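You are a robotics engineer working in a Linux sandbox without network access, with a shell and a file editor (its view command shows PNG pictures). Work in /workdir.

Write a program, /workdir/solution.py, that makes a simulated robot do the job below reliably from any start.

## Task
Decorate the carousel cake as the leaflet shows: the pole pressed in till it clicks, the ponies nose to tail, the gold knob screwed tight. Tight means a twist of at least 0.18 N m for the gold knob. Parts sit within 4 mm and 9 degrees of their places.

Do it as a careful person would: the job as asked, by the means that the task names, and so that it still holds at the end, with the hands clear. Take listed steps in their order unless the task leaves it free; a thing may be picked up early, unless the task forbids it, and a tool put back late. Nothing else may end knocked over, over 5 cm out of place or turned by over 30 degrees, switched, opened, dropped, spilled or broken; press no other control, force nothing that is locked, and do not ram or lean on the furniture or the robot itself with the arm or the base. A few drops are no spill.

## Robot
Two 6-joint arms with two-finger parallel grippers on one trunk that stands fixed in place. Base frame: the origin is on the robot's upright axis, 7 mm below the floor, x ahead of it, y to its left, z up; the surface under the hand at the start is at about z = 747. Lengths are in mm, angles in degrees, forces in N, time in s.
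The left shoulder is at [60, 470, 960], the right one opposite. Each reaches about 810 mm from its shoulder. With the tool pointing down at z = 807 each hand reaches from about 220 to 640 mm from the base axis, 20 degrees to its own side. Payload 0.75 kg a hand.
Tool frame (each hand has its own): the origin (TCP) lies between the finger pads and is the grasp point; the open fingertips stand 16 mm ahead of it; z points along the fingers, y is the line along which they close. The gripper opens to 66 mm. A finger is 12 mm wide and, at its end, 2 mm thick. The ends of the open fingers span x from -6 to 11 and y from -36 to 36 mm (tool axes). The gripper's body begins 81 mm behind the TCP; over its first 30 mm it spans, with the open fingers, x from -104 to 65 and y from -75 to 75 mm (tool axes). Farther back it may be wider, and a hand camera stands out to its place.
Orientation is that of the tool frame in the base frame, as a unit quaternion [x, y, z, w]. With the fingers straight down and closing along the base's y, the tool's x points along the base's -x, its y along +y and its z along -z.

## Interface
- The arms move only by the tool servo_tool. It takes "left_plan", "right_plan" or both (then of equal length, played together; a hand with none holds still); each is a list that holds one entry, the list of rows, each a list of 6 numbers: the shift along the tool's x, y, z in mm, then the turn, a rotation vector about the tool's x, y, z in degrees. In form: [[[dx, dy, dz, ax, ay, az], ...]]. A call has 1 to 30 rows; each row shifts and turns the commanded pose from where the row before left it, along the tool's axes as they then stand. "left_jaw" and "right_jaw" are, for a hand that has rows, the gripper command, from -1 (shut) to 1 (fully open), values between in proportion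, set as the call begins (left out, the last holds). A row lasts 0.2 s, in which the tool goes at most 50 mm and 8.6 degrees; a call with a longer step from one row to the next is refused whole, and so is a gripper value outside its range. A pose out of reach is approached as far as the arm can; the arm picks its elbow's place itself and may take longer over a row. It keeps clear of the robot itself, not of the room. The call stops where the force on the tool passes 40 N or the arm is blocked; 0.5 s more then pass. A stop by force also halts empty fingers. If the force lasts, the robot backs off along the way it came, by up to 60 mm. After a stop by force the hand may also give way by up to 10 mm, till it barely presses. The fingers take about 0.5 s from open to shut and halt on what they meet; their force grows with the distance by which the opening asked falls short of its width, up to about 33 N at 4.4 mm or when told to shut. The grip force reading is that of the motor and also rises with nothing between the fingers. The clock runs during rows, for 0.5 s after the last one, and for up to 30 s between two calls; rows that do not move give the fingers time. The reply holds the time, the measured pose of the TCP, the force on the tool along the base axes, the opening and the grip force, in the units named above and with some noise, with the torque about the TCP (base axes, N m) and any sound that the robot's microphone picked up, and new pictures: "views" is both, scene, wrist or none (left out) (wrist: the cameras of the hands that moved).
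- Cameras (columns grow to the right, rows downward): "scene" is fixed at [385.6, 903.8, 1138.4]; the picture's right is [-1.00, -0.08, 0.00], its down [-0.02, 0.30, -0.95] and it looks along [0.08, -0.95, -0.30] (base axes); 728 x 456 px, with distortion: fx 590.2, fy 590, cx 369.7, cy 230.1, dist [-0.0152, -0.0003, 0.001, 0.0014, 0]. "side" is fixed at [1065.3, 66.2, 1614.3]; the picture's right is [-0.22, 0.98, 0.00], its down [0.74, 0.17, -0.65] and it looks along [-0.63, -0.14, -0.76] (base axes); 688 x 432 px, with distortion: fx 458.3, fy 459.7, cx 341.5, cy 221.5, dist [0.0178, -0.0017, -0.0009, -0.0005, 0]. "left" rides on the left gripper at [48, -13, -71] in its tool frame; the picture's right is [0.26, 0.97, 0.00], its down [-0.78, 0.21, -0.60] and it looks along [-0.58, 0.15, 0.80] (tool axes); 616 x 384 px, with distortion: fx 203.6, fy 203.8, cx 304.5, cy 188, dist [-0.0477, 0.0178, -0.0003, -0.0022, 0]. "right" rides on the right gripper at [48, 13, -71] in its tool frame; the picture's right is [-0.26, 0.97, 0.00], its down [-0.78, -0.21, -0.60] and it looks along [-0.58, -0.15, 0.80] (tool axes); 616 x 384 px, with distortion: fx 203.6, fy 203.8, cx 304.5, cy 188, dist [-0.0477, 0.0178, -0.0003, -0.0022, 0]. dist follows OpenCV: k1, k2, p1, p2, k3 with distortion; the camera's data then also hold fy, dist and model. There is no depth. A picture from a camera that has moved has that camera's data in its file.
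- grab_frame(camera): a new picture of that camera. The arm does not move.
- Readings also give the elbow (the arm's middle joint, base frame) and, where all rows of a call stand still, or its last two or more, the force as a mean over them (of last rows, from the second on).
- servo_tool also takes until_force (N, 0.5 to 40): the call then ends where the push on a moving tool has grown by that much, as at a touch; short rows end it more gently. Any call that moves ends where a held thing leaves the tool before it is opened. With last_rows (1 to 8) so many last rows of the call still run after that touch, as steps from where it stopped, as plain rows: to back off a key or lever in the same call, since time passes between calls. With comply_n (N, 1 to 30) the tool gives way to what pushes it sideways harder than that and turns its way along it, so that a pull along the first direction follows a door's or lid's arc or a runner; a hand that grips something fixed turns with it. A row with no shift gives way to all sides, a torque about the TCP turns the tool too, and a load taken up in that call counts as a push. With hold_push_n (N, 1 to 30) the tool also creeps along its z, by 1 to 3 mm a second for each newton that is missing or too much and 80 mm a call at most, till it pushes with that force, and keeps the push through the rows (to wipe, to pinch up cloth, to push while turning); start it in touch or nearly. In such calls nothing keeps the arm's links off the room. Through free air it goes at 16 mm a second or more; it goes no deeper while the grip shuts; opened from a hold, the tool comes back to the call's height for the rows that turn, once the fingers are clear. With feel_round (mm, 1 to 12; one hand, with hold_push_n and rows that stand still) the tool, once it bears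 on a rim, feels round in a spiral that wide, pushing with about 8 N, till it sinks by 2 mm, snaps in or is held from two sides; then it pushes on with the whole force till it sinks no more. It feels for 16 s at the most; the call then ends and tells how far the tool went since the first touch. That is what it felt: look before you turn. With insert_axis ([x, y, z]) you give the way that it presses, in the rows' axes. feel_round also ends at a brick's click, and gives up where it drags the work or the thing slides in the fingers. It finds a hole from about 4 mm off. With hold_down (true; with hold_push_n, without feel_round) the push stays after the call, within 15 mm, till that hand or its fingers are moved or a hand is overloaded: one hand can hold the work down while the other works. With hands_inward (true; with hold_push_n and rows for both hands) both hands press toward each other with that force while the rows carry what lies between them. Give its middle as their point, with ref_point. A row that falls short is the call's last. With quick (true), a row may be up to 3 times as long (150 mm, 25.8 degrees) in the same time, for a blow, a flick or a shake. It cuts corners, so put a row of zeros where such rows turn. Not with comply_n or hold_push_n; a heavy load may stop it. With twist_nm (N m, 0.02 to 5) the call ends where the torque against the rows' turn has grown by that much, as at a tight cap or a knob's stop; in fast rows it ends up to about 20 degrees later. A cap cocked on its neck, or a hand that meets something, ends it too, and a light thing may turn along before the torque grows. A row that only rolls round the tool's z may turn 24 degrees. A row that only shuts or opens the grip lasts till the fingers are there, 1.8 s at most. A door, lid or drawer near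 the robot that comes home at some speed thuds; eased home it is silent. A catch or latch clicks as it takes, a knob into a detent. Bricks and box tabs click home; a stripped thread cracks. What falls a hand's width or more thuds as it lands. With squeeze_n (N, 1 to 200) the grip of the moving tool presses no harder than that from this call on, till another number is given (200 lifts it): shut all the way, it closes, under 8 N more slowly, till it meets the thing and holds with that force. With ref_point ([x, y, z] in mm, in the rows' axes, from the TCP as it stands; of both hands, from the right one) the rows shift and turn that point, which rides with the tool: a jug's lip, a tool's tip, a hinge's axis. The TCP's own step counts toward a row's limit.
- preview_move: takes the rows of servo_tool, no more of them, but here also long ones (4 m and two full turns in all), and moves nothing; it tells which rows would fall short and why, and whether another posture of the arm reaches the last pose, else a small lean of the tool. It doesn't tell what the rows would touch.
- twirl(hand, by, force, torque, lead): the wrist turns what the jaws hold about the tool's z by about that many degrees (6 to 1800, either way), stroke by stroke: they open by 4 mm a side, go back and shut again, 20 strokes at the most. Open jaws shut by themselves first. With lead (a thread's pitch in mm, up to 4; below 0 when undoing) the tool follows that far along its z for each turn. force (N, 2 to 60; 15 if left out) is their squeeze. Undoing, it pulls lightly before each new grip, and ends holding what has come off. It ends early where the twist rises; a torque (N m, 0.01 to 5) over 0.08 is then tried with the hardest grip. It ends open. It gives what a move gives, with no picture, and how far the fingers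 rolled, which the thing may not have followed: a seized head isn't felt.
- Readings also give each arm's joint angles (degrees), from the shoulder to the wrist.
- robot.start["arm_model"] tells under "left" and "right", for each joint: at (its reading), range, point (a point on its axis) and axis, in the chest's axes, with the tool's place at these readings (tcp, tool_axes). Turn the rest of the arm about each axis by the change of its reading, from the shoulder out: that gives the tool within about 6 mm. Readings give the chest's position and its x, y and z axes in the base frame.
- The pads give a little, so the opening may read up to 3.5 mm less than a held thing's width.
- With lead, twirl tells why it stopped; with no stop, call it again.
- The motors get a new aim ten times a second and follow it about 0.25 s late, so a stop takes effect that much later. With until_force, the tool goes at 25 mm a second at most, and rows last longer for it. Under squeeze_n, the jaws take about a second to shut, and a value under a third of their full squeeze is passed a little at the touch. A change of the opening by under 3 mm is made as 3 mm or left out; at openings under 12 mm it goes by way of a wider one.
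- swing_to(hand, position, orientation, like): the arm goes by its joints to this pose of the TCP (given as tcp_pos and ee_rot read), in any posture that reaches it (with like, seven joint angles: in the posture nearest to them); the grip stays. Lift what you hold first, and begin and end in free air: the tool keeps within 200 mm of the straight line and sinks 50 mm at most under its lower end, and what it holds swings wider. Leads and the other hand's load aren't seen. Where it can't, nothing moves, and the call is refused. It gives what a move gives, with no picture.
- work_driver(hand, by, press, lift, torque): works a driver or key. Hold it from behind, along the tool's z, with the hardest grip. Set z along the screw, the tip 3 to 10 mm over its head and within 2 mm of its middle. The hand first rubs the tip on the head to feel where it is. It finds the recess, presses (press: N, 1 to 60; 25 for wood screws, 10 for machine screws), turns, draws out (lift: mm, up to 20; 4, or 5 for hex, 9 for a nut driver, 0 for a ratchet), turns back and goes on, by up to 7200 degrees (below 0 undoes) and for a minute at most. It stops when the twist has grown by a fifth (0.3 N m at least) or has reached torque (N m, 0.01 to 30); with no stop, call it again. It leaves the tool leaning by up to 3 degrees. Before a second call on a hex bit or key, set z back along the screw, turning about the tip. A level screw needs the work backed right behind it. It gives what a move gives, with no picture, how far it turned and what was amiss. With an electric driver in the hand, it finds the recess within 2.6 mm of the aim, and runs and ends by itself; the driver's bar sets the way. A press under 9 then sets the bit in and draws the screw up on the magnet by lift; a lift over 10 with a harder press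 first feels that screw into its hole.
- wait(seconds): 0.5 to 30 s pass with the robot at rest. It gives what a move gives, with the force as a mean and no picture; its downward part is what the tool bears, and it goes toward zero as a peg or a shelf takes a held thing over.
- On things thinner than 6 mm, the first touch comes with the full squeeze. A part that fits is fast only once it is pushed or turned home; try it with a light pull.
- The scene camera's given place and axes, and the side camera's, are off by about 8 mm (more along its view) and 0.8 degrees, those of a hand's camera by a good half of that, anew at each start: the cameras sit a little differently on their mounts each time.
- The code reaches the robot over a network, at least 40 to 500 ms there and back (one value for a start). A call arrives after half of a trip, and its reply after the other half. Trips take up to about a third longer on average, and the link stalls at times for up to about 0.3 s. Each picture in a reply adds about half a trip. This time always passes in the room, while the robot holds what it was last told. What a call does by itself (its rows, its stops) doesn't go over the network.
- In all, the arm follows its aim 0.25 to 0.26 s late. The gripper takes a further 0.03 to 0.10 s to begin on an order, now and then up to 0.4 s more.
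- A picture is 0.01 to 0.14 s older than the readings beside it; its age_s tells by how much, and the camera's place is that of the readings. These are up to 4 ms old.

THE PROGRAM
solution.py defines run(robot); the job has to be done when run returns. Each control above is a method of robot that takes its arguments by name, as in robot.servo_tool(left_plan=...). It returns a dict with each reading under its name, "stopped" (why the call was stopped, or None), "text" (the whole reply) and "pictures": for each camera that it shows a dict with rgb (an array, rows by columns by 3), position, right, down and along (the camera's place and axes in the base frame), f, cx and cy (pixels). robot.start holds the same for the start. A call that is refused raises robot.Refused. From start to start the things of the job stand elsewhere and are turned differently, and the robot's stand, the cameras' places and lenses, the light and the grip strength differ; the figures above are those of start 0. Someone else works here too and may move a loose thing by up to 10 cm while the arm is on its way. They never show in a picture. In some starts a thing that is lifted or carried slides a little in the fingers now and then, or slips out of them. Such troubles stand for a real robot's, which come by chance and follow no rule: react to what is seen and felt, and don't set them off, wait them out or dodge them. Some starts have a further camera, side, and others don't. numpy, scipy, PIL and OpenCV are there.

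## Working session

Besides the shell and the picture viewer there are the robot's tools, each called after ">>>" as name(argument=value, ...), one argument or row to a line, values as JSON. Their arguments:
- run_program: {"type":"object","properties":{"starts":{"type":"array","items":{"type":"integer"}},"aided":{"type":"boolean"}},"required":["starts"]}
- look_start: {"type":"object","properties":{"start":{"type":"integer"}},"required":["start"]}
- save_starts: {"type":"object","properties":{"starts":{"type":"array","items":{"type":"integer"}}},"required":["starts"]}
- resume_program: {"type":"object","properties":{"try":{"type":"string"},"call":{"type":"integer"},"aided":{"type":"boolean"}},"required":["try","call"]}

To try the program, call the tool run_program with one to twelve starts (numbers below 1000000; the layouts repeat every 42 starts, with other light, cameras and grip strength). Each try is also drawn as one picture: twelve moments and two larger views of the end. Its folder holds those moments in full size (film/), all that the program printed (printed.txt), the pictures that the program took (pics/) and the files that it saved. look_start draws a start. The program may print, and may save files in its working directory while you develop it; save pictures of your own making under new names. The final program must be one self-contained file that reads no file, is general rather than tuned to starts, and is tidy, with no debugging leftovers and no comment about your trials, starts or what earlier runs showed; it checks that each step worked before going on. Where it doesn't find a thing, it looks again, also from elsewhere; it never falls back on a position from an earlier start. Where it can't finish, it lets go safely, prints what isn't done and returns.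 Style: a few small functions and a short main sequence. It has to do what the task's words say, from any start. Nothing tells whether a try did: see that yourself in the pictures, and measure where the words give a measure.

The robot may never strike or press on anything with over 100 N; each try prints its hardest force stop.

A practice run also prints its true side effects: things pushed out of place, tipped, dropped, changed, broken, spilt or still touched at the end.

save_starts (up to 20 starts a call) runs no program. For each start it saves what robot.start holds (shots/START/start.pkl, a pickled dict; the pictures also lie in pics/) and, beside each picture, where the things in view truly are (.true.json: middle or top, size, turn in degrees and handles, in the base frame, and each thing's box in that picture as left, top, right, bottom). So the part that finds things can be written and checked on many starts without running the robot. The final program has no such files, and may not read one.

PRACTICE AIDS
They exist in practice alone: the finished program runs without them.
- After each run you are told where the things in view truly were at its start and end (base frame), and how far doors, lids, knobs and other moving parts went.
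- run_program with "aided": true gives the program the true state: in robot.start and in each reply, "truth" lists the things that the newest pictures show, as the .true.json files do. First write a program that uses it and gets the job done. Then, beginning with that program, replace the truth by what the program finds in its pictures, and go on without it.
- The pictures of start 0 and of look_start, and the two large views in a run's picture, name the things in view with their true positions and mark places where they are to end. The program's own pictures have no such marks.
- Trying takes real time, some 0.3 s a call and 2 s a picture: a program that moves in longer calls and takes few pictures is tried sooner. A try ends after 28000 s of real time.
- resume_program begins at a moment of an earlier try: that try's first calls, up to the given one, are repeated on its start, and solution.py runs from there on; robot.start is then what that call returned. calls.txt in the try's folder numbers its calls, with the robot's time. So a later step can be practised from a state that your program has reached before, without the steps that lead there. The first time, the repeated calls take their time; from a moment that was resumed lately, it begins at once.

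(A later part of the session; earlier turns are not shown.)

```bash
cd /workdir && ls && wc -l src/*.py dev/*.py && cat build.sh && cat src/a_*.py src/b_*.py
```

```text
__pycache__
build.sh
data
dev
lay.py
lg
mont.py
pics
runs
shots
solution.py
src
start0
tmp
   132 src/a_geometry.py
   114 src/b_shapes.py
   120 src/b_shapes2.py
   176 src/c_vision.py
   143 src/d_arm.py
    93 src/e_calibrate.py
   200 src/f_scene.py
    78 src/g_plan.py
    55 src/h_route.py
   195 src/i_handle.py
   156 src/j_job.py
    10 dev/c1.py
    13 dev/c2.py
    14 dev/c3.py
    49 dev/c4.py
     9 dev/c5.py
    56 dev/cal.py
    24 dev/cal2.py
    74 dev/dims.py
    22 dev/dims2.py
    17 dev/dims3.py
    25 dev/e1.py
    41 dev/e2.py
    16 dev/e3.py
    50 dev/e4.py
    38 dev/e5.py
    22 dev/e6.py
    13 dev/e7.py
    35 dev/e8.py
    12 dev/e9.py
     2 dev/ed.py
    15 dev/f1.py
    40 dev/fit1.py
    88 dev/hook.py
    21 dev/jsim.py
    37 dev/jtune.py
    58 dev/kin.py
    14 dev/lib.py
    36 dev/observer.py
    18 dev/p1.py
     9 dev/p2.py
    30 dev/p3.py
    12 dev/plot.py
    11 dev/rect.py
     9 dev/replay.py
    17 dev/scenes.py
    69 dev/sfm.py
     9 dev/show.py
    17 dev/stiff.py
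    10 dev/sub.py
     8 dev/t1.py
    10 dev/t2.py
     4 dev/t3.py
    19 dev/top.py
  2565 total
#!/bin/bash
# build.sh [extra files]: solution.py = src/*.py + extras
cd /workdir; cat $(LC_ALL=C ls src/*.py) "$@" > solution.py; python -m py_compile solution.py && wc -l solution.py
"""Decorates the carousel cake as its leaflet shows.

The arms calibrate themselves from their hand cameras, find each part by fitting its shape to the pictures,
set it in place and look whether it sits. Lengths are in mm, angles in degrees, poses are 4x4 matrices.
"""
from contextlib import suppress
from dataclasses import dataclass
from functools import cached_property, lru_cache
from itertools import combinations

import cv2
import numpy as np
from numpy.linalg import inv, norm
from scipy import ndimage
from scipy.spatial import KDTree
from scipy.spatial.transform import Rotation

# ---------------------------------------------------------------- poses and kinematics

UP = np.array([0.0, 0.0, 1.0])
UPPER_ARM, ELBOW_OFFSET, FOREARM, HAND = 300.0, 59.5, 300.0, 199.8
JOINT_LOW = np.array([-120, -60, 26, -150, 12, -166])
JOINT_HIGH = np.array([120, 66, 168, 150, 120, 166])


def sin(angle):
    return np.sin(np.radians(angle))


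def cos(angle):
    return np.cos(np.radians(angle))


def atan2(y, x):
    return np.degrees(np.arctan2(y, x))


def wrap(angle, period=360):
    return (angle + period / 2) % period - period / 2


def unit(vectors):
    return vectors / (norm(vectors, axis=-1, keepdims=True) + 1e-12)


def shift(x=0.0, y=0.0, z=0.0):
    pose = np.eye(4)
    pose[:3, 3] = x, y, z
    return pose


def turn(axis, angle):
    i, j = {"x": (1, 2), "y": (2, 0), "z": (0, 1)}[axis]
    pose = np.tile(np.eye(4), np.shape(angle) + (1, 1))
    pose[..., i, i] = pose[..., j, j] = cos(angle)
    pose[..., j, i], pose[..., i, j] = sin(angle), -sin(angle)
    return pose


def from_row(row):
    """The pose for a shift and a rotation vector."""
    pose = shift(*row[:3])
    pose[:3, :3] = cv2.Rodrigues(np.radians(row[3:6]))[0]
    return pose


def to_row(pose):
    return np.r_[pose[:3, 3], Rotation.from_matrix(pose[:3, :3]).as_rotvec(degrees=True)]


def apply(pose, points):
    return np.asarray(points, float) @ pose[:3, :3].T + pose[:3, 3]


def upright(point, yaw=0.0):
    return shift(*point) @ turn("z", yaw)


def yaw_of(pose):
    return atan2(pose[1, 0], pose[0, 0])


def tilt_of(pose):
    return atan2(norm(pose[:2, 2]), pose[2, 2])


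def between(start, end, share):
    return start @ from_row(to_row(inv(start) @ end) * share)


def camera_pose(picture):
    pose = shift(*picture["position"])
    pose[:3, :3] = Rotation.from_matrix(np.c_[picture["right"], picture["down"], picture["along"]]).as_matrix()
    return pose


def pointing(azimuth, lean, roll=0.0):
    """The tool pointing down, its fingers leaning toward the azimuth."""
    return turn("z", azimuth) @ turn("y", 180 - np.asarray(lean)) @ turn("z", roll)


def link_poses(joints):
    """The poses of the forearm (at the elbow) and of the tool, seen from the shoulder."""
    q = np.moveaxis(np.asarray(joints, float), -1, 0)
    elbow = turn("z", q[0]) @ turn("y", q[1]) @ shift(ELBOW_OFFSET, 0, UPPER_ARM) @ turn("y", q[2]) @ turn("z", q[3])
    return elbow, elbow @ shift(z=FOREARM) @ turn("y", q[4]) @ turn("z", q[5]) @ shift(z=HAND)


def solve_joints(tools):
    """The joint angles for one or many tool poses; NaN where they are out of reach."""
    wrist = tools[..., :3, 3] - HAND * tools[..., :3, 2]
    upper, offset = np.hypot(UPPER_ARM, ELBOW_OFFSET), atan2(ELBOW_OFFSET, UPPER_ARM)
    stretch = ((wrist ** 2).sum(-1) - upper ** 2 - FOREARM ** 2) / (2 * upper * FOREARM)
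    bend = np.degrees(np.arccos(np.where(abs(stretch) <= 1, stretch, np.nan)))
    waist = atan2(wrist[..., 1], wrist[..., 0])
    lift = (atan2(norm(wrist[..., :2], axis=-1), wrist[..., 2]) - offset
            - atan2(FOREARM * sin(bend), upper + FOREARM * stretch))
    rest = np.swapaxes(turn("z", waist) @ turn("y", lift + bend + offset), -1, -2) @ tools
    return np.stack([waist, lift, bend + offset, atan2(rest[..., 1, 2], rest[..., 0, 2]),
                     atan2(norm(rest[..., :2, 2], axis=-1), rest[..., 2, 2]),
                     atan2(rest[..., 2, 1], -rest[..., 2, 0])], -1)


def joint_margin(joints):
    return np.nan_to_num(np.minimum(joints - JOINT_LOW, JOINT_HIGH - joints).min(-1), nan=-99)


def within_reach(tool, reach):
    """The pose, drawn level toward the shoulder as far as the wrist needs to lie within that distance."""
    wrist = tool[:3, 3] - HAND * tool[:3, 2]
    excess = norm(wrist[:2]) - np.sqrt(max(reach ** 2 - wrist[2] ** 2, 0))
    return shift(*-max(excess, 0) * unit(wrist[:2])) @ tool


# ---------------------------------------------------------------- shapes

# Mean and spread of each colour: log brightness, log red/green, log green/blue.
PALETTE = {
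    "unknown": (4.6, 0.0, 0.0, 9, 9, 9),
    "table": (4.72, -0.36, 0.02, 0.40, 0.10, 0.07),
    "hand": (4.0, 0.0, 0.04, 0.45, 0.08, 0.10),
    "finger": (4.0, 0.0, 0.04, 0.45, 0.08, 0.10),
    "hole": (4.0, 0.1, 0.1, 0.60, 0.30, 0.30),
    "white": (5.4, 0.0, 0.03, 0.30, 0.06, 0.07),
    "grey": (4.95, 0.02, 0.06, 0.50, 0.06, 0.08),
    "gold": (4.3, 0.2, 0.75, 0.45, 0.20, 0.25),
    "board": (4.7, 0.28, 0.82, 0.35, 0.08, 0.15),
    "cake": (4.9, 0.2, 0.45, 0.60, 0.25, 0.22),
    "ring": (5.1, 0.14, 0.38, 0.30, 0.08, 0.18),
    "wood": (4.9, 0.23, 0.42, 0.35, 0.08, 0.13),
    "yellow": (4.9, 0.12, 1.05, 0.35, 0.07, 0.25),
    "pink": (5.15, 0.33, -0.18, 0.35, 0.14, 0.08),
    "sugar": (5.35, 0.1, -0.05, 0.30, 0.18, 0.11),
    "brown": (4.35, 0.45, 0.5, 0.45, 0.15, 0.2),
    "red": (4.65, 1.05, -0.12, 0.40, 0.25, 0.12),
    "sky": (5.15, -0.27, -0.13, 0.25, 0.08, 0.05),
    "blue": (4.7, -0.55, -0.50, 0.45, 0.18, 0.15),
}
COLOUR = {name: index for index, name in enumerate(PALETTE)}
COLOUR_MEAN, COLOUR_SPREAD = np.hsplit(np.array(list(PALETTE.values()), np.float32), 2)


def circle(radius, z, sides=24, at=(0, 0), phase=0.0):
    angles = np.arange(sides) * 360 / sides + phase
    return np.c_[at[0] + radius * cos(angles), at[1] + radius * sin(angles), np.full(sides, z)]


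def drum(colour, radius, low, high, top_radius=None, **how):
    return colour, circle(radius, low, **how), circle(top_radius or radius, high, **how)


def rectangle(x0, x1, y0, y1, z):
    return np.array([[x0, y0, z], [x1, y0, z], [x1, y1, z], [x0, y1, z]], float)


def box(colour, x0, x1, y0, y1, low, high):
    return colour, rectangle(x0, x1, y0, y1, low), rectangle(x0, x1, y0, y1, high)


def plate(colour, thickness, *outline):
    """An upright plate with this outline in x and z."""
    return (colour, *(np.array([[x, side * thickness / 2, z] for x, z in outline]) for side in (-1, 1)))


class Shape:
    """Convex coloured solids, each spanned between two loops of points, with samples along their edges."""

    def __init__(self, solids, spacing=1.5):
        planes, edges, self.first_plane = [], [], []
        for colour, low, high in solids:
            count, middle = len(low), (low.mean(0) + high.mean(0)) / 2
            corners = [(low[i], low[i - 1], high[i]) for i in range(count)] + [low[:3], high[:3]]
            normals = unit(np.array([np.cross(b - a, c - a) for a, b, c in corners]))
            anchors = np.array([corner[0] for corner in corners])
            normals *= np.sign((normals * (anchors - middle)).sum(1))[:, None]
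            self.first_plane.append(len(planes))
            planes += list(np.c_[normals, (normals * anchors).sum(1)])
            for i in range(count):
                for a, b, other in ((low[i], low[i - 1], count), (high[i], high[i - 1], count + 1),
                                    (low[i], high[i], (i + 1) % count)):
                    steps = int(norm(b - a) / spacing) + 1
                    edges += [(a + (b - a) * (k + 0.5) / steps, unit(b - a), normals[i], normals[other])
                              for k in range(steps)]
        self.planes, self.sharp = np.array(planes, np.float32), np.ones(len(edges), bool)
        self.points, self.tangents, *self.faces = np.array(edges).transpose(1, 0, 2)
        self.colours = np.array([COLOUR[solid[0]] for solid in solids])
        self.corners = [np.r_[low, high] for _, low, high in solids]
        self.middle, self.size = (self.points.min(0) + self.points.max(0)) / 2, np.ptp(self.points, axis=0)
        self.radius = norm(self.points - self.middle, axis=1).max() + spacing

    def cast(self, origin, rays):
        """For each ray the distance to the first solid that it meets, and that solid's colour."""
        distance, colour = np.full(len(rays), np.inf), np.zeros(len(rays), int)
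        near = norm(np.cross(self.middle - origin, rays), axis=1) < self.radius
        if near.any():
            slope = rays[near].astype(np.float32) @ self.planes[:, :3].T + np.float32(1e-12)
            reach = (self.planes[:, 3] - self.planes[:, :3] @ origin.astype(np.float32)) / slope
            enter = np.maximum.reduceat(np.where(slope < 0, reach, 0), self.first_plane, axis=1)
            leave = np.minimum.reduceat(np.where(slope > 0, reach, np.inf), self.first_plane, axis=1)
            enter[enter > leave] = np.inf
            distance[near], colour[near] = enter.min(1), self.colours[enter.argmin(1)]
        return distance, colour

    def top_view(self, pose, step):
        """Seen from above on a grid round the pose: the points met (NaN heights beside it) and their colours."""
        size = (self.radius + norm(self.middle)) // step + 4
        grid = np.dstack(np.meshgrid(*[np.arange(-size, size + 1) * step] * 2, 0.0, indexing="ij")) + pose[:3, 3]
        eye = pose[:3, 3] + 2e4 * UP
        rays = unit(grid.reshape(-1, 3) - eye)
        distance, colour = self.cast(apply(inv(pose), eye), rays @ pose[:3, :3])
        grid[..., 2] = np.where(distance < np.inf, eye[2] + distance * rays[:, 2], np.nan).reshape(grid.shape[:2])
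        return grid, colour.reshape(grid.shape[:2])

    @cached_property
    def cloud(self):
        """Points on its edges and upper faces."""
        step = 4 + self.radius / 60
        points = np.r_[self.points, self.top_view(np.eye(4), step)[0].reshape(-1, 3)]
        points = points[np.isfinite(points[:, 2])]
        return points[np.unique(points // step, axis=0, return_index=True)[1]]

    def gaps(self, points, limit):
        """For each solid, how far at least all the points lie outside it, up to the limit."""
        points = points[(abs(points - self.middle) < self.size / 2 + limit).all(1)].astype(np.float32)
        heights = self.planes[:, :3] @ points.T - self.planes[:, 3:]
        return np.array([part.max(0).min(initial=limit) for part in np.split(heights, self.first_plane[1:])])


@lru_cache(maxsize=None)
def hand_shape(opening, camera_side=0):
    """The fingers, the gripper and the wrist in the tool's frame; with a side, the hand camera too."""
    solids = []
    for side in (-1, 1):
        loops = [rectangle(x0, x1, side * (opening / 2 + inner), side * (opening / 2 + outer), z)
                 for x0, x1, inner, outer, z in ((-3, 7.5, 0, 2.5, 16), (-8.5, 13, 0, 8, 0), (-28, 31, 4, 25, -45),
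                                                 (-24, 24, 5, 26, -81))]
        solids += lofted("hand", loops)
    solids += [box("hand", -36, 32, -75, 75, -104, -81), box("hand", -45, 28, -38, 38, -235, -104),
               box("hand", -120, -70, -25, 25, -140, -88), box("hand", -70, -45, -22, 22, -140, -112)]
    if camera_side:
        solids.append(box("hand", 32, 68, -25 * camera_side, -camera_side, -88, -70))
    return Shape(solids, spacing=12)


def lofted(colour, loops):
    return [(colour, low, high) for low, high in zip(loops, loops[1:])]


def cake_shape():
    solids = [drum("board", 141.5, 0, BOARD, sides=48), drum("grey", 13, 40, 90)]
    section = [(r, 0, z) for r, z in ((22, BOARD), (94, BOARD), (104, 30), (104, 50), (96, 68), (79, 81), (58, 83),
                                      (38, 74), (22, 52))]
    solids += lofted("cake", [apply(turn("z", angle), section) for angle in range(0, 361, 20)])
    for ring in RINGS:
        solids += [drum("ring", 17.7, BOARD, 16.5, at=ring, sides=12),
                   drum("board", 13.1, 16.5, 16.55, at=ring, sides=12)]
    shape = Shape(solids)
    radii = norm(shape.points[:, :2], axis=1)
    shape.sharp = (radii > 105) | (radii < 20) & (shape.points[:, 2] > 65)   # the sponge has no exact outline
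    return shape


def deck_shape():
    return Shape([drum("sky", 74, 0, 4, sides=48), drum("sky", 12, 4, 16), drum("hole", 5.5, 16, 16.05)]
                 + [drum("gold", 7.1, 4, 17, at=socket, sides=16) for socket in SOCKETS])


def canopy_shape():
    solids = [drum("white", 78, 0, 7.5, sides=32), drum("white", 78, 7.5, 21.7, 12, sides=32),
              drum("white", 12, 21.7, 36), drum("hole", 5.5, 36, 36.05)]
    section = [[12.05, 0, 21.75], [78.05, 0, 7.55], [78.05, 0, 0], [12.05, 0, 0]]
    for stripe in range(0, 360, 45):
        solids += lofted("red", [apply(turn("z", stripe + angle), section) for angle in (0, 11.25, 22.5)])
    return Shape(solids)


def pony_shape():
    return Shape([
        drum("gold", 2.45, 0, 80, sides=12),
        plate("sugar", 11, (-16, 42.5), (-12.4, 46.4), (8.5, 46.2), (12, 42.5), (12.6, 35), (9.4, 33), (-12, 32.8),
              (-14.8, 35)),
        plate("sugar", 8.3, (-15.2, 35.8), (-9.6, 31.7), (-15.7, 24.1), (-18.6, 25.1)),
        plate("sugar", 8.3, (8.1, 32.1), (13.3, 35.1), (17.2, 26.8), (15, 25.2)),
        plate("sugar", 8.1, (4, 45.3), (12.8, 40), (16, 55), (12, 59.8)),
        plate("sugar", 8.1, (12.8, 61.3), (21.7, 51.3), (20.2, 48), (12.8, 52.8)),
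        plate("red", 11.9, (-6.7, 47), (4.4, 47), (3.3, 39), (-5.5, 39)),
        plate("brown", 5, (-15.7, 45.4), (-21.2, 42), (-20.8, 33.7), (-14.9, 34.5)),
        plate("brown", 5, (2.7, 47), (8.5, 58.5), (11.5, 58.5), (6, 47))])


def meringue_shape(colour):
    return Shape(lofted(colour, [circle(r, z, 16) for r, z in ((11, 0), (12, 7), (11.1, 15), (6.2, 22), (0.8, 29))]))


@dataclass(eq=False)
class Kind:
    """A sort of thing, and how it is handled. Its frame has the origin at the middle of its foot."""
    name: str
    shape: Shape
    period: float = 0       # the least turn after which it looks the same; 0 if it is round
    grips: tuple = ()       # the heights down to which the fingertips may reach to grip it, the best first
    width: float = 0        # its width there
    depth: float = 0        # how far it goes into or onto its place
    squeeze: float = 200

    @property
    def stands(self):
        """Whether it can stand on the bare table."""
        return self.width > 20

    @property
    def wide(self):
        """Whether it hides what is under it from the hand that holds it."""
        return self.shape.size[0] > 100


FINGERTIPS = Shape([("finger", rectangle(-3, 7.5, side * 33, side * 35.5, 16),
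                     rectangle(-5.7, 10.2, side * 33, side * 38.2, 8)) for side in (-1, 1)], spacing=0.7)
FOREARM_SHAPE = Shape([box("hand", -30, 30, -35, 35, -30, FOREARM + 25)], spacing=15)
BOARD = 12.0
RINGS = circle(122.4, BOARD, 8, phase=22.5)
SOCKETS = circle(54, 4, 6)

PLINTH = Kind("robot's plinth", Shape([box("hand", 110, 190, -600, 600, 790, 835)], spacing=10))
CAKE = Kind("cake", cake_shape(), 45, (77,), 26)
LEAFLET = Kind("leaflet", Shape([plate("white", 422, (0, 0), (154, 267), (157, 265), (4, 0))], spacing=6), 360)
RACK = Kind("rack", Shape([box("wood", -48, 48, -108.5, 108.5, 0, 19)], spacing=3), 180)
BLOCK = Kind("block", Shape([box("wood", -55, 55, -26, 26, 0, 31)], spacing=3), 180)
PINK_MERINGUE = Kind("pink meringue", meringue_shape("pink"), 0, (5.5,), 24, 3, 5)
YELLOW_MERINGUE = Kind("yellow meringue", meringue_shape("yellow"), 0, (5.5,), 24, 3, 5)
POLE = Kind("pole", Shape([drum("white", 5, 0, 170), drum("white", 12, 22, 34)]), 0, (37,), 10, 22)
DECK = Kind("deck", deck_shape(), 60, (6.5,), 24, 136)
BARREL = Kind("barrel", Shape([drum("white", 15, 0, 72), drum("hole", 5.5, -0.05, 72.05)]
                              + [drum("gold", 15.1, z - 1.3, z + 1.3) for z in (6.5, 36, 65.5)]), 0, (50, 36), 30, 120)
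PINK_PONY = Kind("pink pony", pony_shape(), 360, (64,), 5, 13)
WHITE_PONY = Kind("white pony", pony_shape(), 360, (64,), 5, 13)
CANOPY = Kind("canopy", canopy_shape(), 45, (24,), 24, 48)
KNOB = Kind("knob", Shape([drum("gold", 13.8, 0, 13.5), drum("gold", 8, 13.5, 27.5)]), 0, (3,), 27, 6)
FLAG = Kind("flag", Shape([drum("white", 2.5, 0, 54, sides=12), plate("blue", 2, (2, 34), (27, 44), (2, 54))]),
            360, (36,), 5, 14)

KIT = ([CAKE, LEAFLET, DECK, CANOPY, RACK, BLOCK, BARREL, KNOB, POLE, FLAG]
       + [PINK_PONY, WHITE_PONY] * 3 + [PINK_MERINGUE, YELLOW_MERINGUE] * 4)
RACK_HOLES = RACK, [(x, y, 4) for x in (-28, 28) for y in (78, 0, -78)]
HOLES = {PINK_PONY: RACK_HOLES, WHITE_PONY: RACK_HOLES,
         POLE: (BLOCK, [(-28, 0, 9), (28, 0, 9)]), FLAG: (BLOCK, [(-28, 0, 4), (28, 0, 4)])}
```

```bash
cd /workdir && cat src/c_*.py src/d_*.py
```

```text
# ---------------------------------------------------------------- seeing

class View:
    """One picture of a hand camera; pose is the camera's, blockers are the robot's shapes with their poses."""

    def __init__(self, picture, pose=None, blockers=()):
        self.rgb, self.pose, self.blockers = picture["rgb"], pose, list(blockers)
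        self.focus = np.array([picture["f"], picture.get("fy", picture["f"])])
        self.centre = np.array([picture["cx"], picture["cy"]]) - 0.5
        self.lens = np.array(picture.get("dist", np.zeros(5)), float)
        self.cast = np.zeros(3, np.float32)
        tones = self.tones(np.dstack(np.meshgrid(*(np.arange(0, size, 6) for size in self.rgb.shape[1::-1]))))
        table = tones[colour_misfit(tones, COLOUR["table"]) < 6] - COLOUR_MEAN[COLOUR["table"]]
        self.cast = np.median(np.r_[table, np.zeros((60, 3), np.float32)], axis=0)

    def project(self, points):
        return self.project_local((points - self.pose[:3, 3]) @ self.pose[:3, :3])

    def project_local(self, points):
        depth = np.maximum(points[..., 2], 0.3 * norm(points, axis=-1))
        x, y = points[..., 0] / depth, points[..., 1] / depth
        k1, k2, p1, p2, k3 = self.lens
        square = x * x + y * y
        gain = 1 + square * (k1 + square * (k2 + square * k3))
        return np.stack([x * gain + 2 * p1 * x * y + p2 * (square + 2 * x * x),
                         y * gain + 2 * p2 * x * y + p1 * (square + 2 * y * y)], -1) * self.focus + self.centre

    def shows(self, pixels, border=4):
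        return ((pixels > border) & (pixels < np.array(self.rgb.shape[1::-1]) - 1 - border)).all(-1)

    def uncovered(self, bodies):
        """A mask of the pixels on which none of the bodies (shape, pose) falls."""
        mask = np.ones(self.rgb.shape[:2], np.uint8)
        for shape, pose in bodies:
            for corners in shape.corners:
                cv2.fillConvexPoly(mask, cv2.convexHull(self.project(apply(pose, corners)).round().astype(np.int32)), 0)
        return cv2.erode(mask, None)

    def sample(self, pixels):
        """The picture's values at a two-dimensional array of pixels."""
        return cv2.remap(self.rgb, pixels.astype(np.float32), None, cv2.INTER_LINEAR,
                         borderMode=cv2.BORDER_REPLICATE).astype(np.float32)

    def tones(self, pixels):
        """Like sample, in the palette's terms."""
        mix = np.array([[1 / 3, 1, 0], [1 / 3, -1, 1], [1 / 3, 0, -1]], np.float32)
        return np.log(self.sample(pixels) + 12) @ mix - self.cast


def colour_misfit(tones, colour):
    return (((tones - COLOUR_MEAN[colour]) / COLOUR_SPREAD[colour]) ** 2).sum(-1)


def likeness(tones, colour):
    return 1 / (1 + (colour_misfit(tones, colour) / 12) ** 2)


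def trace(view, bodies, points, table):
    """Distance and colour of what the camera sees toward each point, among the bodies (shape, pose)."""
    origin = view.pose[:3, 3]
    rays = unit(points - origin)
    distance = (table - origin[2]) / np.minimum(rays[:, 2], -1e-6)
    behind = norm((origin + rays * distance[:, None] - points)[:, :2], axis=1)
    colour = np.where(behind < 120, COLOUR["table"], COLOUR["unknown"])
    distance += 20
    for shape, pose in bodies + view.blockers:
        reach, tint = shape.cast((origin - pose[:3, 3]) @ pose[:3, :3], rays @ pose[:3, :3])
        colour, distance = np.where(reach < distance, tint, colour), np.minimum(reach, distance)
    return distance, colour


class Outline:
    """The colour edges that a shape at a pose should show in a view."""

    def __init__(self, view, shape, pose, others, table, most=260):
        self.view = view
        sight = shape.points - apply(inv(pose), view.pose[:3, 3])
        rim = (sight * shape.faces[0]).sum(1) * (sight * shape.faces[1]).sum(1) < 0
        pixels = view.project(apply(pose, shape.points))
        chosen = np.flatnonzero(rim & shape.sharp & view.shows(pixels))
        chosen = chosen[np.sort(np.unique(pixels[chosen] // 2 @ [1, 1000], return_index=True)[1])]
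        chosen = chosen[::len(chosen) // (3 * most) + 1]
        points, depth = apply(pose, shape.points[chosen]), norm(sight[chosen], axis=1)
        tangents = shape.tangents[chosen] @ pose[:3, :3].T
        aside = unit(np.cross(points - view.pose[:3, 3], tangents)) * depth[:, None] * 1.4 / view.focus[0]
        reach, colours = trace(view, others + [(shape, pose)], np.r_[points - aside, points + aside,
                                                                     points - aside / 8, points + aside / 8], table)
        reach, colours = reach.reshape(4, -1), colours.reshape(4, -1)
        by_hand = (colours == COLOUR["hand"]) & (reach < depth + 3)
        colours = np.where(colours == COLOUR["hand"], COLOUR["unknown"], colours)
        good = ((colours[0] != colours[1]) & (colours[:2] == colours[2:]).all(0) & ~by_hand.any(0)
                & (reach[2:].max(0) > depth - 1))
        good = np.flatnonzero(good)[::good.sum() // most + 1]
        normals = unit(view.project(points + 0.1 * tangents) - pixels[chosen]) @ [[0, 1], [-1, 0]]
        normals *= np.sign((normals * (view.project(points + aside) - pixels[chosen])).sum(1))[:, None]
        self.points, self.normals, self.colours = shape.points[chosen][good], normals[good], colours[:2, good]

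    def pixels(self, pose):
        return self.view.project(apply(pose, self.points))

    def strength(self, pixels, gap):
        """How much the picture looks like each edge at these pixels (tries by edges by 2), from 0 to 1."""
        first, second = self.colours
        before, after = (self.view.tones(pixels + side * gap * self.normals) for side in (-1, 1))
        swapped = (np.sqrt(colour_misfit(after, first)) + np.sqrt(colour_misfit(before, second))
                   - np.sqrt(colour_misfit(before, first)) - np.sqrt(colour_misfit(after, second)))
        contrast = np.tanh(norm(before - after, axis=-1) / 0.2)
        return likeness(before, first) * likeness(after, second) * contrast * np.clip(swapped / 2.5, 0, 1)

    def measure(self, pose, span):
        """For each edge: how far along its normal it is seen, how clearly, and which side is the brighter."""
        steps = np.arange(-span - 2, span + 2.1, 0.5)
        pixels = self.pixels(pose) + steps[:, None, None] * self.normals
        score = self.strength(pixels, 1.5)
        values = ndimage.gaussian_filter1d(self.view.sample(pixels), 1.2, axis=0, order=1, mode="nearest")
        slope = norm(values, axis=-1)
        peak = (slope >= np.roll(slope, 1, 0)) & (slope > np.roll(slope, -1, 0)) & (abs(steps) <= span)[:, None]
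        best = (score * peak * np.sqrt(slope) * np.exp(-0.5 * (steps[:, None] / span) ** 2)).argmax(0)
        each = np.arange(len(best))
        left, top, right = (slope[best + k, each] for k in (-1, 0, 1))
        offset = steps[best] + 0.25 * np.clip((right - left) / (2 * top - left - right + 1e-6), -1, 1)
        return offset, (score * peak)[best, each], np.tanh(values[best, each].sum(1) / 10)


def search_pose(outlines, posed, guess, spread, rng):
    """Random search, narrowing round by round, for the change of pose that lays the outlines on edges."""
    for scale, gap in ((1.0, 3.0), (0.45, 2.0), (0.2, 1.5)):
        tries = guess + np.r_[np.zeros((1, 6)), rng.normal(size=(350, 6))] * spread * scale
        poses = np.array([posed(change) for change in tries])
        score = -0.004 * ((tries / spread) ** 2).sum(1) * sum(len(outline.points) for outline in outlines)
        for outline in outlines:
            points = outline.points @ poses[:, :3, :3].transpose(0, 2, 1) + poses[:, None, :3, 3]
            score += outline.strength(outline.view.project(points), gap).sum(1)
        guess = tries[score.argmax()]
    return guess


def refine_pose(outlines, posed, guess, spread, span):
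    """One robust least-squares step; each view may also be shifted a little and its bright things swollen."""
    matrix, vector, hits = np.diag(spread ** -2.0), -guess / spread ** 2, []
    for outline in outlines:
        offset, clarity, brighter = outline.measure(posed(guess), span)
        base = outline.pixels(posed(guess))
        slopes = [((outline.pixels(posed(guess + 0.01 * axis)) - base) * outline.normals).sum(1) / 0.01
                  for axis in np.eye(6)]
        slopes = np.c_[np.transpose(slopes), outline.normals, brighter]
        weight = clarity / (1 + (2.5 * offset / span) ** 2) / 0.7 ** 2
        full, pull = slopes.T @ (slopes * weight[:, None]), slopes.T @ (weight * offset)
        leak = full[:6, 6:] @ inv(full[6:, 6:] + np.eye(3) / 0.3 ** 2)
        matrix, vector = matrix + full[:6, :6] - leak @ full[6:, :6], vector + pull[:6] - leak @ pull[6:]
        hits += list((clarity > 0.15) & (abs(offset) < 1.3))
    return guess + np.linalg.solve(matrix, vector), np.sum(hits) / (len(hits) + 4)


def fit_shape(shape, pose, spread, views, others, table, frame=None):
    """Fit a shape to the views near a pose. spread: how far it may lie off, along and about the frame's axes.

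    Gives the pose and the share of its edges that were seen there.
    """
    frame = upright(pose[:3, 3]) if frame is None else frame
    spread, local = np.maximum(spread, 1e-3), inv(frame) @ pose
    guess, seen, rng = np.zeros(6), 0.0, np.random.default_rng(0)

    def posed(change):
        return frame @ from_row(change) @ local

    for spans in ((), (4, 3, 3), (2.5, 2, 2, 2)):
        outlines = [Outline(view, shape, posed(guess), others, table, 260 if spans else 90) for view in views]
        outlines = [outline for outline in outlines if len(outline.points) > 5]
        if not spans:
            guess = search_pose(outlines, posed, guess, spread, rng)
        for span in spans:
            guess, seen = refine_pose(outlines, posed, guess, spread, span)
    return posed(guess), seen


# ---------------------------------------------------------------- one arm

HOME = np.array([0.0, -25, 115, 0, 75, 0])
JOINT_STIFFNESS = np.array([150, 265, 227, 15, 37, 12])
# How far off the camera's mount (6), the shoulder's mount (6), the joints' zeros (6) and their sag (4) may be.
FAULT_SPREAD = np.array([6, 6, 10, 0.6, 0.6, 0.6, 1.5, 1.5, 1.5, 0.3, 0.3, 0.01, 1, 1, 1, 3, 3, 3, 0.5, 0.5, 0.5, 0.5])


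class Trouble(Exception):
    """A step did not work."""


def joint_error(faults, joints):
    _, lift, bend, roll, pitch, _ = np.moveaxis(joints, -1, 0)
    forearm = sin(lift + bend)
    loads = [sin(lift + 11) + 0.6 * forearm - 1.2, forearm - 1, forearm * sin(roll) * sin(pitch),
             forearm * cos(roll) * cos(pitch) + cos(lift + bend) * sin(pitch)]
    error = np.zeros_like(joints) + faults[12:18]
    error[..., 1:5] += faults[18:] * np.stack(loads, -1)
    return error


def joint_play(joints):
    """How far friction makes each joint trail its command."""
    return np.array([0.25, 0.18 + 0.3 * (sin(joints[1] + 11) + sin(joints[1] + joints[2])), 0.27, 0.05, 0.05, 0.05])


def leverage(joints):
    """How far the tool goes along each axis for a degree of each joint."""
    places = link_poses(joints + np.eye(7, 6) * 0.01)[1][:, :3, 3]
    return (places[:6] - places[6]).T / 0.01


def stretch(start, end, length, angle):
    """Even steps of the joints, in none of which the tool goes or turns farther than that."""
    poses = link_poses(np.linspace(start, end, 9))[1]
    rows = np.array([to_row(inv(a) @ b) for a, b in zip(poses, poses[1:])])
    steps = 8 * max(norm(rows[:, :3], axis=1).max() / length, norm(rows[:, 3:], axis=1).max() / angle)
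    return list(np.linspace(start, end, int(steps) + 2)[1:])


class Arm:
    """Moves one arm in true joint angles, allowing for the faults of its readings and the play in its joints."""

    def __init__(self, robot, name, side):
        self.robot, self.name, self.side = robot, name, side
        self.shoulder, self.tips, self.faults = shift(60, 470 * side, 960), np.eye(4), 0 * FAULT_SPREAD
        self.held, self.grip = None, None   # the thing in the hand, and its pose in the tool's frame
        self.note(robot.start)
        self.command, self.heard = self.reading, ""
        self.mount = inv(self.shoulder @ link_poses(self.reading)[1]) @ camera_pose(robot.start["pictures"][name])

    def note(self, reply):
        joints = np.delete(reply[f"{self.name}_joint angles"], 2) * [-self.side, 1, 1, -self.side, 1, -self.side]
        rounding = reply[f"{self.name}_tcp_pos"] - (self.shoulder @ link_poses(joints)[1])[:3, 3]
        self.reading = joints + np.linalg.pinv(leverage(joints)) @ rounding
        self.opening, self.reply = reply[f"{self.name}_grip_width"], reply

    def camera_at(self, reading, faults):
        flange = link_poses(reading + joint_error(faults, reading))[1]
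        return self.shoulder @ from_row(faults[6:]) @ flange @ self.mount @ from_row(faults)

    @property
    def stand(self):
        return self.shoulder @ from_row(self.faults[6:])

    @property
    def joints(self):
        return self.reading + joint_error(self.faults, self.reading)

    @property
    def tool(self):
        return self.tool_at(self.joints)

    def tool_at(self, joints):
        return self.stand @ link_poses(joints)[1] @ self.tips

    def solve(self, tools):
        return solve_joints(inv(self.stand) @ tools @ inv(self.tips))

    def solve_nearest(self, tool, reach=603):
        return solve_joints(within_reach(inv(self.stand) @ tool @ inv(self.tips), reach))

    def bodies(self, joints, opening, camera=True):
        return [(hand_shape(round(opening), self.side * camera), self.tool_at(joints)),
                (FOREARM_SHAPE, self.stand @ link_poses(joints)[0])]

    def send(self, rows, **options):
        for first in range(0, len(rows), 30):
            plan = [np.round(rows[first:first + 30], 4).tolist()]
            self.note(self.robot.servo_tool(**{f"{self.name}_plan": plan}, **options))
            self.heard += self.reply.get("heard", "")
            if self.reply["stopped"]:
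                self.command = self.reading
                if "twist" in self.reply["stopped"]:
                    return
                raise Trouble(f"the {self.name} arm {self.reply['stopped']}")

    def follow(self, path, push=0.0, **options):
        """Go through these joint angles, the command leading each joint by its play and by a downward push (N).

        Without a push the tool is taken to be in free air, and what it misses its aim by is made up for later.
        """
        path = np.vstack([self.reading, path - joint_error(self.faults, np.array(path))])
        give = -push * np.degrees(np.degrees(leverage(path[-1])[2] / 1000) / JOINT_STIFFNESS)
        commands = [self.command]
        for joints, step in zip(path[1:], np.diff(path, axis=0)):
            commands += stretch(commands[-1], joints + give + joint_play(joints) * np.clip(step / 0.1, -1, 1), 48, 8.3)
        poses = link_poses(commands)[1]
        self.send([to_row(inv(a) @ b) for a, b in zip(poses, poses[1:])], **options)
        if not self.reply["stopped"]:
            self.command = commands[-1] - (0 if push else 0.5) * np.clip(path[-1] - self.reading, -1, 1)

    def sweep(self, waypoints, **options):
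        """Go by the joints from waypoint to waypoint, slowing down at each."""
        path = [self.joints]
        for joints in waypoints:
            path += stretch(path[-1], joints, 38, 7)
            path.insert(-1, 0.25 * path[-2] + 0.75 * joints)
        self.follow(path[1:], **options)

    def glide(self, goal, step=15.0, **options):
        """Take the tool straight to a pose."""
        row = to_row(inv(self.tool) @ goal)
        shares = np.linspace(0, 1, int(max(norm(row[:3]), 2.5 * norm(row[3:])) / step) + 2)[1:]
        self.follow([self.solve_nearest(between(self.tool, goal, share)) for share in shares], **options)

    def settle(self, goal, tolerance, point=(0, 0, 0)):
        """Correct the tool's pose in free air till that point of it is where the goal would have it."""
        for _ in range(7):
            if norm((apply(goal, point) - apply(self.tool, point)) * [1, 1, 0.5]) < tolerance:
                break
            self.glide(goal)

    def jaw(self, opening):
        return {f"{self.name}_jaw": float(np.clip(opening / 33 - 1, -1, 1))}

    def snap(self):
        picture = self.robot.grab_frame(camera=self.name)["pictures"][self.name]
        self.reading = solve_joints(within_reach(inv(self.shoulder) @ camera_pose(picture) @ inv(self.mount), 605.5))
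        return View(picture, self.camera_at(self.reading, self.faults), self.bodies(self.joints, self.opening, False))
```

```bash
cd /workdir && cat src/e_*.py src/f_*.py
```

```text
# ---------------------------------------------------------------- calibration

# Place of the tool, azimuth and lean, mirrored for the right hand.
SURVEY = [(250, 80, 1020, 0, 3), (330, 180, 1000, -35, 25), (410, 140, 1000, -40, 4), (470, 210, 1010, -105, 10),
          (480, 320, 1000, 0, -8), (400, 240, 1010, 70, 12), (520, 480, 1000, -10, -5), (470, 560, 1000, -80, 25),
          (330, 330, 1040, -40, 48), (250, 380, 1010, 5, 3)]


def features(view):
    """The directions (camera axes) and descriptors of the small features in a view."""
    def ray(pixels):
        flat = (pixels - [340, 240]) / 600
        square = (flat ** 2).sum(-1, keepdims=True)
        return np.concatenate([2 * flat, 1 - square], -1) / (1 + square)

    source = view.project_local(ray(np.dstack(np.meshgrid(np.arange(680.0), np.arange(480.0)))))
    grey = cv2.remap(cv2.cvtColor(view.rgb, cv2.COLOR_RGB2GRAY), source.astype(np.float32), None, cv2.INTER_CUBIC,
                     borderMode=cv2.BORDER_REPLICATE)
    sift = cv2.SIFT_create(2000, contrastThreshold=0.012, enable_precise_upscale=True)
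    spots, looks = sift.detectAndCompute(grey, view.shows(source).astype(np.uint8))
    small = np.array([spot.size < 9 for spot in spots])
    return ray(np.array([spot.pt for spot in spots]))[small], np.sqrt(looks / looks.sum(1)[:, None])[small]


def match_features(views):
    """Rows of two view numbers and the two directions in which they show the same feature of the room."""
    found, rows = [features(view) for view in views], []
    for (i, (rays, looks)), (j, (other_rays, other_looks)) in combinations(enumerate(found), 2):
        similar = looks @ other_looks.T
        each, partner = np.arange(len(looks)), similar.argmax(1)
        mutual, best = similar.argmax(0)[partner] == each, similar[each, partner]
        similar[each, partner] = 0
        on_hand = norm(rays - other_rays[partner], axis=1) < 0.02
        good = mutual & (1 - best < 0.6 * (1 - similar.max(1))) & ~on_hand
        rows.append(np.c_[np.full((good.sum(), 2), [i, j]), rays[good], other_rays[partner[good]]])
    return np.concatenate(rows)


def calibrate(arms, readings, views):
    """Find the arms' faults that make the lines of sight to each feature meet; readings and views go by arm."""
    matches = match_features(sum(views, []))
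    first, second = matches[:, :2].T.astype(int)

    def misses(faults):
        cameras = np.concatenate(list(map(Arm.camera_at, arms, readings, np.split(faults, 2))))
        one = np.einsum("nij,nj->ni", cameras[first, :3, :3], matches[:, 2:5])
        two = np.einsum("nij,nj->ni", cameras[second, :3, :3], matches[:, 5:])
        base = cameras[first, :3, 3] - cameras[second, :3, 3]
        across, other = np.cross(base, one), np.cross(base, two)
        return views[0][0].focus[0] * (across * two).sum(1) / np.sqrt((across ** 2 + other ** 2).sum(1))

    spread = np.tile(FAULT_SPREAD, 2)
    faults = 0 * spread
    for scale in (10, 8, 6, 4, 3, 2, 1.5, 1, 0.7, 0.5, 0.4) + (0.3,) * 6:
        miss = misses(faults)
        slopes = np.transpose([(misses(faults + 1e-4 * axis) - miss) / 1e-4 for axis in np.eye(len(faults))])
        weight = 1 / (scale + miss ** 2 / (4 * scale)) ** 2
        matrix = slopes.T @ (slopes * weight[:, None]) + np.diag(spread ** -2.0)
        faults -= np.linalg.solve(matrix, slopes.T @ (weight * miss) + faults / spread ** 2)
    return np.split(faults, 2)


def adopt_faults(arm, faults, readings, views):
    """Take on the faults, measure where the fingertips are, and give the views their true poses."""
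    for view in views:
        view.pose, view.blockers = arm.mount @ from_row(faults), []
    arm.faults, arm.tips = faults, fit_shape(FINGERTIPS, np.eye(4), [1, 1, 2, 0, 0, 0], views, [], -1e4)[0]
    for view, reading in zip(views, readings):
        view.pose = arm.camera_at(reading, faults)
        view.blockers = arm.bodies(reading + joint_error(faults, reading), arm.opening, False)


def lookouts(arm, aside=0, higher=0):
    return [arm.solve_nearest(shift(x, arm.side * y - 60 + aside, z + higher) @ pointing(arm.side * azimuth, lean))
            for x, y, z, azimuth, lean in SURVEY]


def survey(arms):
    """Look over the table with both hands from high up, calibrate them, and give the views."""
    readings, views = np.zeros((2, len(SURVEY), 6)), [[], []]
    for arm in arms[::-1]:
        arm.sweep([HOME])
    for index, arm in enumerate(arms):
        for number, joints in enumerate(lookouts(arm)):
            arm.sweep([joints])
            views[index].append(arm.snap())
            readings[index, number] = arm.reading
        arm.sweep([HOME])
    for share in zip(arms, calibrate(arms, readings, views), readings, views):
        adopt_faults(*share)
    return sum(views, [])


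# ---------------------------------------------------------------- finding the things

GRID = 4.0
CLEARLY_SEEN = 0.58
WORK_AREA = (170, -820), (960, 680)


@dataclass(eq=False)
class Thing:
    kind: Kind
    pose: np.ndarray
    base: "Thing" = None    # what it stands in or on
    lost: bool = False
    done: bool = False

    @property
    def place(self):
        return self.pose[:3, 3]


class Mosaic:
    """The views laid together from above: how much each spot at a height over the table has a colour."""

    def __init__(self, views, known, table, low, high):
        self.masks, self.layers = {view: view.uncovered(known) for view in views}, {}
        self.grid = np.dstack(np.meshgrid(*map(np.arange, low, high, (GRID, GRID)), table, indexing="ij"))

    def layer(self, height, colour):
        if (height, colour) not in self.layers:
            total, count = 0.0, 0.7
            for view, mask in self.masks.items():
                pixels = view.project(self.grid + height * UP).astype(np.float32)
                tones = view.tones(pixels)
                weight = cv2.remap(mask, pixels, None, cv2.INTER_NEAREST) * (1 - likeness(tones, COLOUR["hand"]))
                total, count = total + weight * likeness(tones, colour) ** 2, count + weight
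            self.layers[height, colour] = total / count
        return self.layers[height, colour]

    def match(self, shape, pose):
        """For each spot, how much more the shape's colours show within its outline than round it."""
        points, colours = shape.top_view(pose, GRID)
        met, rise = np.isfinite(points[..., 2]), 8 * (1 + shape.radius // 100)
        distance, nearest = ndimage.distance_transform_edt(~met, return_indices=True)
        heights, colours = np.round(points[..., 2][tuple(nearest)] / rise) * rise, colours[tuple(nearest)]
        marks, halo = met & (colours != COLOUR["unknown"]), ~met & (distance < 3.5)
        kernel = (marks / marks.sum() - halo / halo.sum()).astype(np.float32)
        return sum(cv2.filter2D(self.layer(height, colour), -1, kernel * (heights == height) * (colours == colour))
                   for height, colour in set(zip(heights[marks], colours[marks])))

    def candidates(self, shape, postures, count):
        """The likeliest poses of the shape."""
        scores = np.array([self.match(shape, pose) for pose in postures])
        best = scores.max(0)
        for _ in range(count):
            i, j = np.unravel_index(best.argmax(), best.shape)
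            yield shift(*self.grid[i, j]) @ postures[scores[:, i, j].argmax()]
            best[norm(self.grid - self.grid[i, j], axis=-1) < 20] = 0

    def table_spots(self):
        """Points on the table top, well inside its edges."""
        patches = ndimage.label(ndimage.binary_opening(self.layer(0, COLOUR["table"]) > 0.4, iterations=2))[0]
        cells = np.argwhere(patches.T == np.bincount(patches[patches > 0]).argmax())
        top = cv2.fillConvexPoly(np.zeros(patches.shape, np.uint8), cv2.convexHull(cells.astype(np.int32)), 1)
        return self.grid[::3, ::3][ndimage.binary_erosion(top, iterations=8)[::3, ::3]]


def postures(kind):
    """The ways in which a thing may stand on the table, and those in which it may lie there."""
    standing = [] if kind in HOLES else [np.eye(4)]
    lying = [turn("x", roll) @ shift(z=-kind.shape.middle[2]) for roll in (90, -90)[:1 + bool(kind.period)]]
    lying = [shift(z=kind.shape.size[1] / 2) @ pose for pose in lying if kind.grips and not kind.wide]
    step = min(30, 900 / kind.shape.radius) + 3
    return ([turn("z", yaw) @ pose for pose in standing for yaw in np.arange(0, kind.period or 1, step)],
            [turn("z", yaw) @ pose for pose in lying for yaw in np.arange(0, 360, step / 2)])


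class Scene:
    """Where the arms, the table and the things on it are."""

    def __init__(self, arms):
        self.arms, self.ground, self.table, self.spots = arms, Thing(PLINTH, np.eye(4)), 742.0, None
        self.things = [self.ground] + [Thing(kind, np.eye(4), lost=True) for kind in KIT]

    def __getitem__(self, kind):
        return next(thing for thing in self.things if thing.kind is kind)

    def on(self, base):
        return [thing for thing in self.things if thing.base is base]

    def bodies(self, *but):
        return [(thing.kind.shape, thing.pose) for thing in self.things if not thing.lost and thing not in but]

    def other(self, arm):
        return self.arms[arm is self.arms[0]]

    def cloud(self, *but):
        return np.concatenate([apply(pose, shape.cloud) for shape, pose in self.bodies(*but)])

    def look(self, arm):
        view, other = arm.snap(), self.other(arm)
        view.blockers += other.bodies(other.joints, other.opening)
        if arm.held:
            self.move(arm.held, arm.tool @ arm.grip)
        return view

    def locate(self, thing, views, spread, frame=None):
        """Correct a thing's pose from the views, if need be by a wider search. False if they do not show it."""
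        for scale in (1, 2.5):
            pose, seen = fit_shape(thing.kind.shape, thing.pose, np.multiply(spread, scale), views,
                                   self.bodies(thing), self.table, frame)
            if seen > CLEARLY_SEEN:
                self.move(thing, pose)
                return True
        return False

    def move(self, thing, pose):
        """Give a thing a new pose; what stands on it goes along."""
        for other in self.on(thing):
            self.move(other, pose @ inv(thing.pose) @ other.pose)
        thing.pose = pose

    def try_poses(self, thing, base, poses, spread, views):
        """Put a thing at the best of the fits that begin at these poses, if the views bear that out."""
        fits = [fit_shape(thing.kind.shape, pose, spread, views, self.bodies(thing), self.table) for pose in poses]
        fits = [fit for fit in fits if fit[1] > CLEARLY_SEEN and right_tint(thing.kind, fit[0], views)]
        if fits:
            self.move(thing, max(fits, key=lambda fit: fit[1])[0])
            thing.base, thing.lost = base, False
        return bool(fits)


def right_tint(kind, pose, views):
    """False for a pony at whose pose the views show sugar of the other colour."""
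    if kind not in (PINK_PONY, WHITE_PONY):
        return True
    tones = tones_at(apply(pose, [(-11, 0, 41), (8, 0, 38), (11, 0, 49), (15, 0, 55)]), views)
    pink = np.average(tones[:, 1] - tones[:, 2], weights=likeness(tones, COLOUR["sugar"]) ** 2) > 0.12
    return pink == (kind is PINK_PONY)


def tones_at(points, views):
    return np.concatenate([view.tones(view.project(points[None]))[0, view.shows(view.project(points))] for view in views])


def search_holes(scene, thing, views):
    kind, holes = HOLES[thing.kind]
    holder, spread = scene[kind], [1.5, 1.5, 1, 2.5, 2.5, 20 * bool(thing.kind.period)]
    for hole in holes:
        taken = any(norm(other.place - apply(holder.pose, hole)) < 10 for other in scene.on(holder) if not other.lost)
        poses = [holder.pose @ upright(hole, yaw + 30) for yaw in np.arange(0, thing.kind.period or 1, 60)]
        if thing.lost and not taken:
            scene.try_poses(thing, holder, poses, spread, views)


def search_table(scene, thing, views):
    kind, mosaic = thing.kind, Mosaic(views, scene.bodies(), scene.table, *WORK_AREA)
    spreads = [5, 5, 8 if kind is CAKE else 1.5, 0, 0, 5 * bool(kind.period)], [5, 5, 1.5, 3, 3, 5]
    for poses, spread in zip(postures(kind), spreads):
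        if thing.lost and poses:
            scene.try_poses(thing, scene.ground, mosaic.candidates(kind.shape, poses, 6), spread, views)


def search_cake(scene, views):
    """Find the cake, keeping its rings' numbers, and take the table's height from it."""
    cake = scene[CAKE]
    yaw = yaw_of(cake.pose)
    search_table(scene, cake, views)
    if not cake.lost:
        scene.move(cake, upright(cake.place, yaw + wrap(yaw_of(cake.pose) - yaw, CAKE.period)))
        scene.table = cake.place[2]
        scene.spots = Mosaic(views, [], scene.table, *WORK_AREA).table_spots()


def search(scene, views):
    """Look in the views for the things that are lost. Gives those that still are."""
    if scene[CAKE].lost:
        search_cake(scene, views)
    for thing in scene.things:
        if thing.lost and thing.kind in HOLES:
            search_holes(scene, thing, views)
        if thing.lost and thing.kind is not CAKE:
            search_table(scene, thing, views)
    return [thing for thing in scene.things if thing.lost]


def follow_deck(scene, views):
    """See how the deck has spun on the pole; the ponies' red saddles tell its sockets apart."""
    deck = scene[DECK]
    start = deck.pose
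    saddles = [apply(inv(start) @ pony.pose, rectangle(-4, 2, -4.5, 4.5, 45)) for pony in scene.on(deck)]
    tries = [start @ turn("z", angle) for angle in (0, -15, 15, 30)]
    seen = scene.try_poses(deck, deck.base, tries, [1.5, 1.5, 0.7, 0.5, 0.5, 4], views)
    nearest = yaw_of(inv(deck.pose) @ start)
    poses = deck.pose @ turn("z", nearest - wrap(nearest, 60) + np.arange(0, 360, 60))
    scores = [sum(likeness(tones_at(apply(pose, saddle), views), COLOUR["red"]).sum() for saddle in saddles)
              for pose in poses]
    scene.move(deck, poses[np.argmax(scores) if max(scores) > 1.15 * scores[0] + 1 else 0])
    return seen
```

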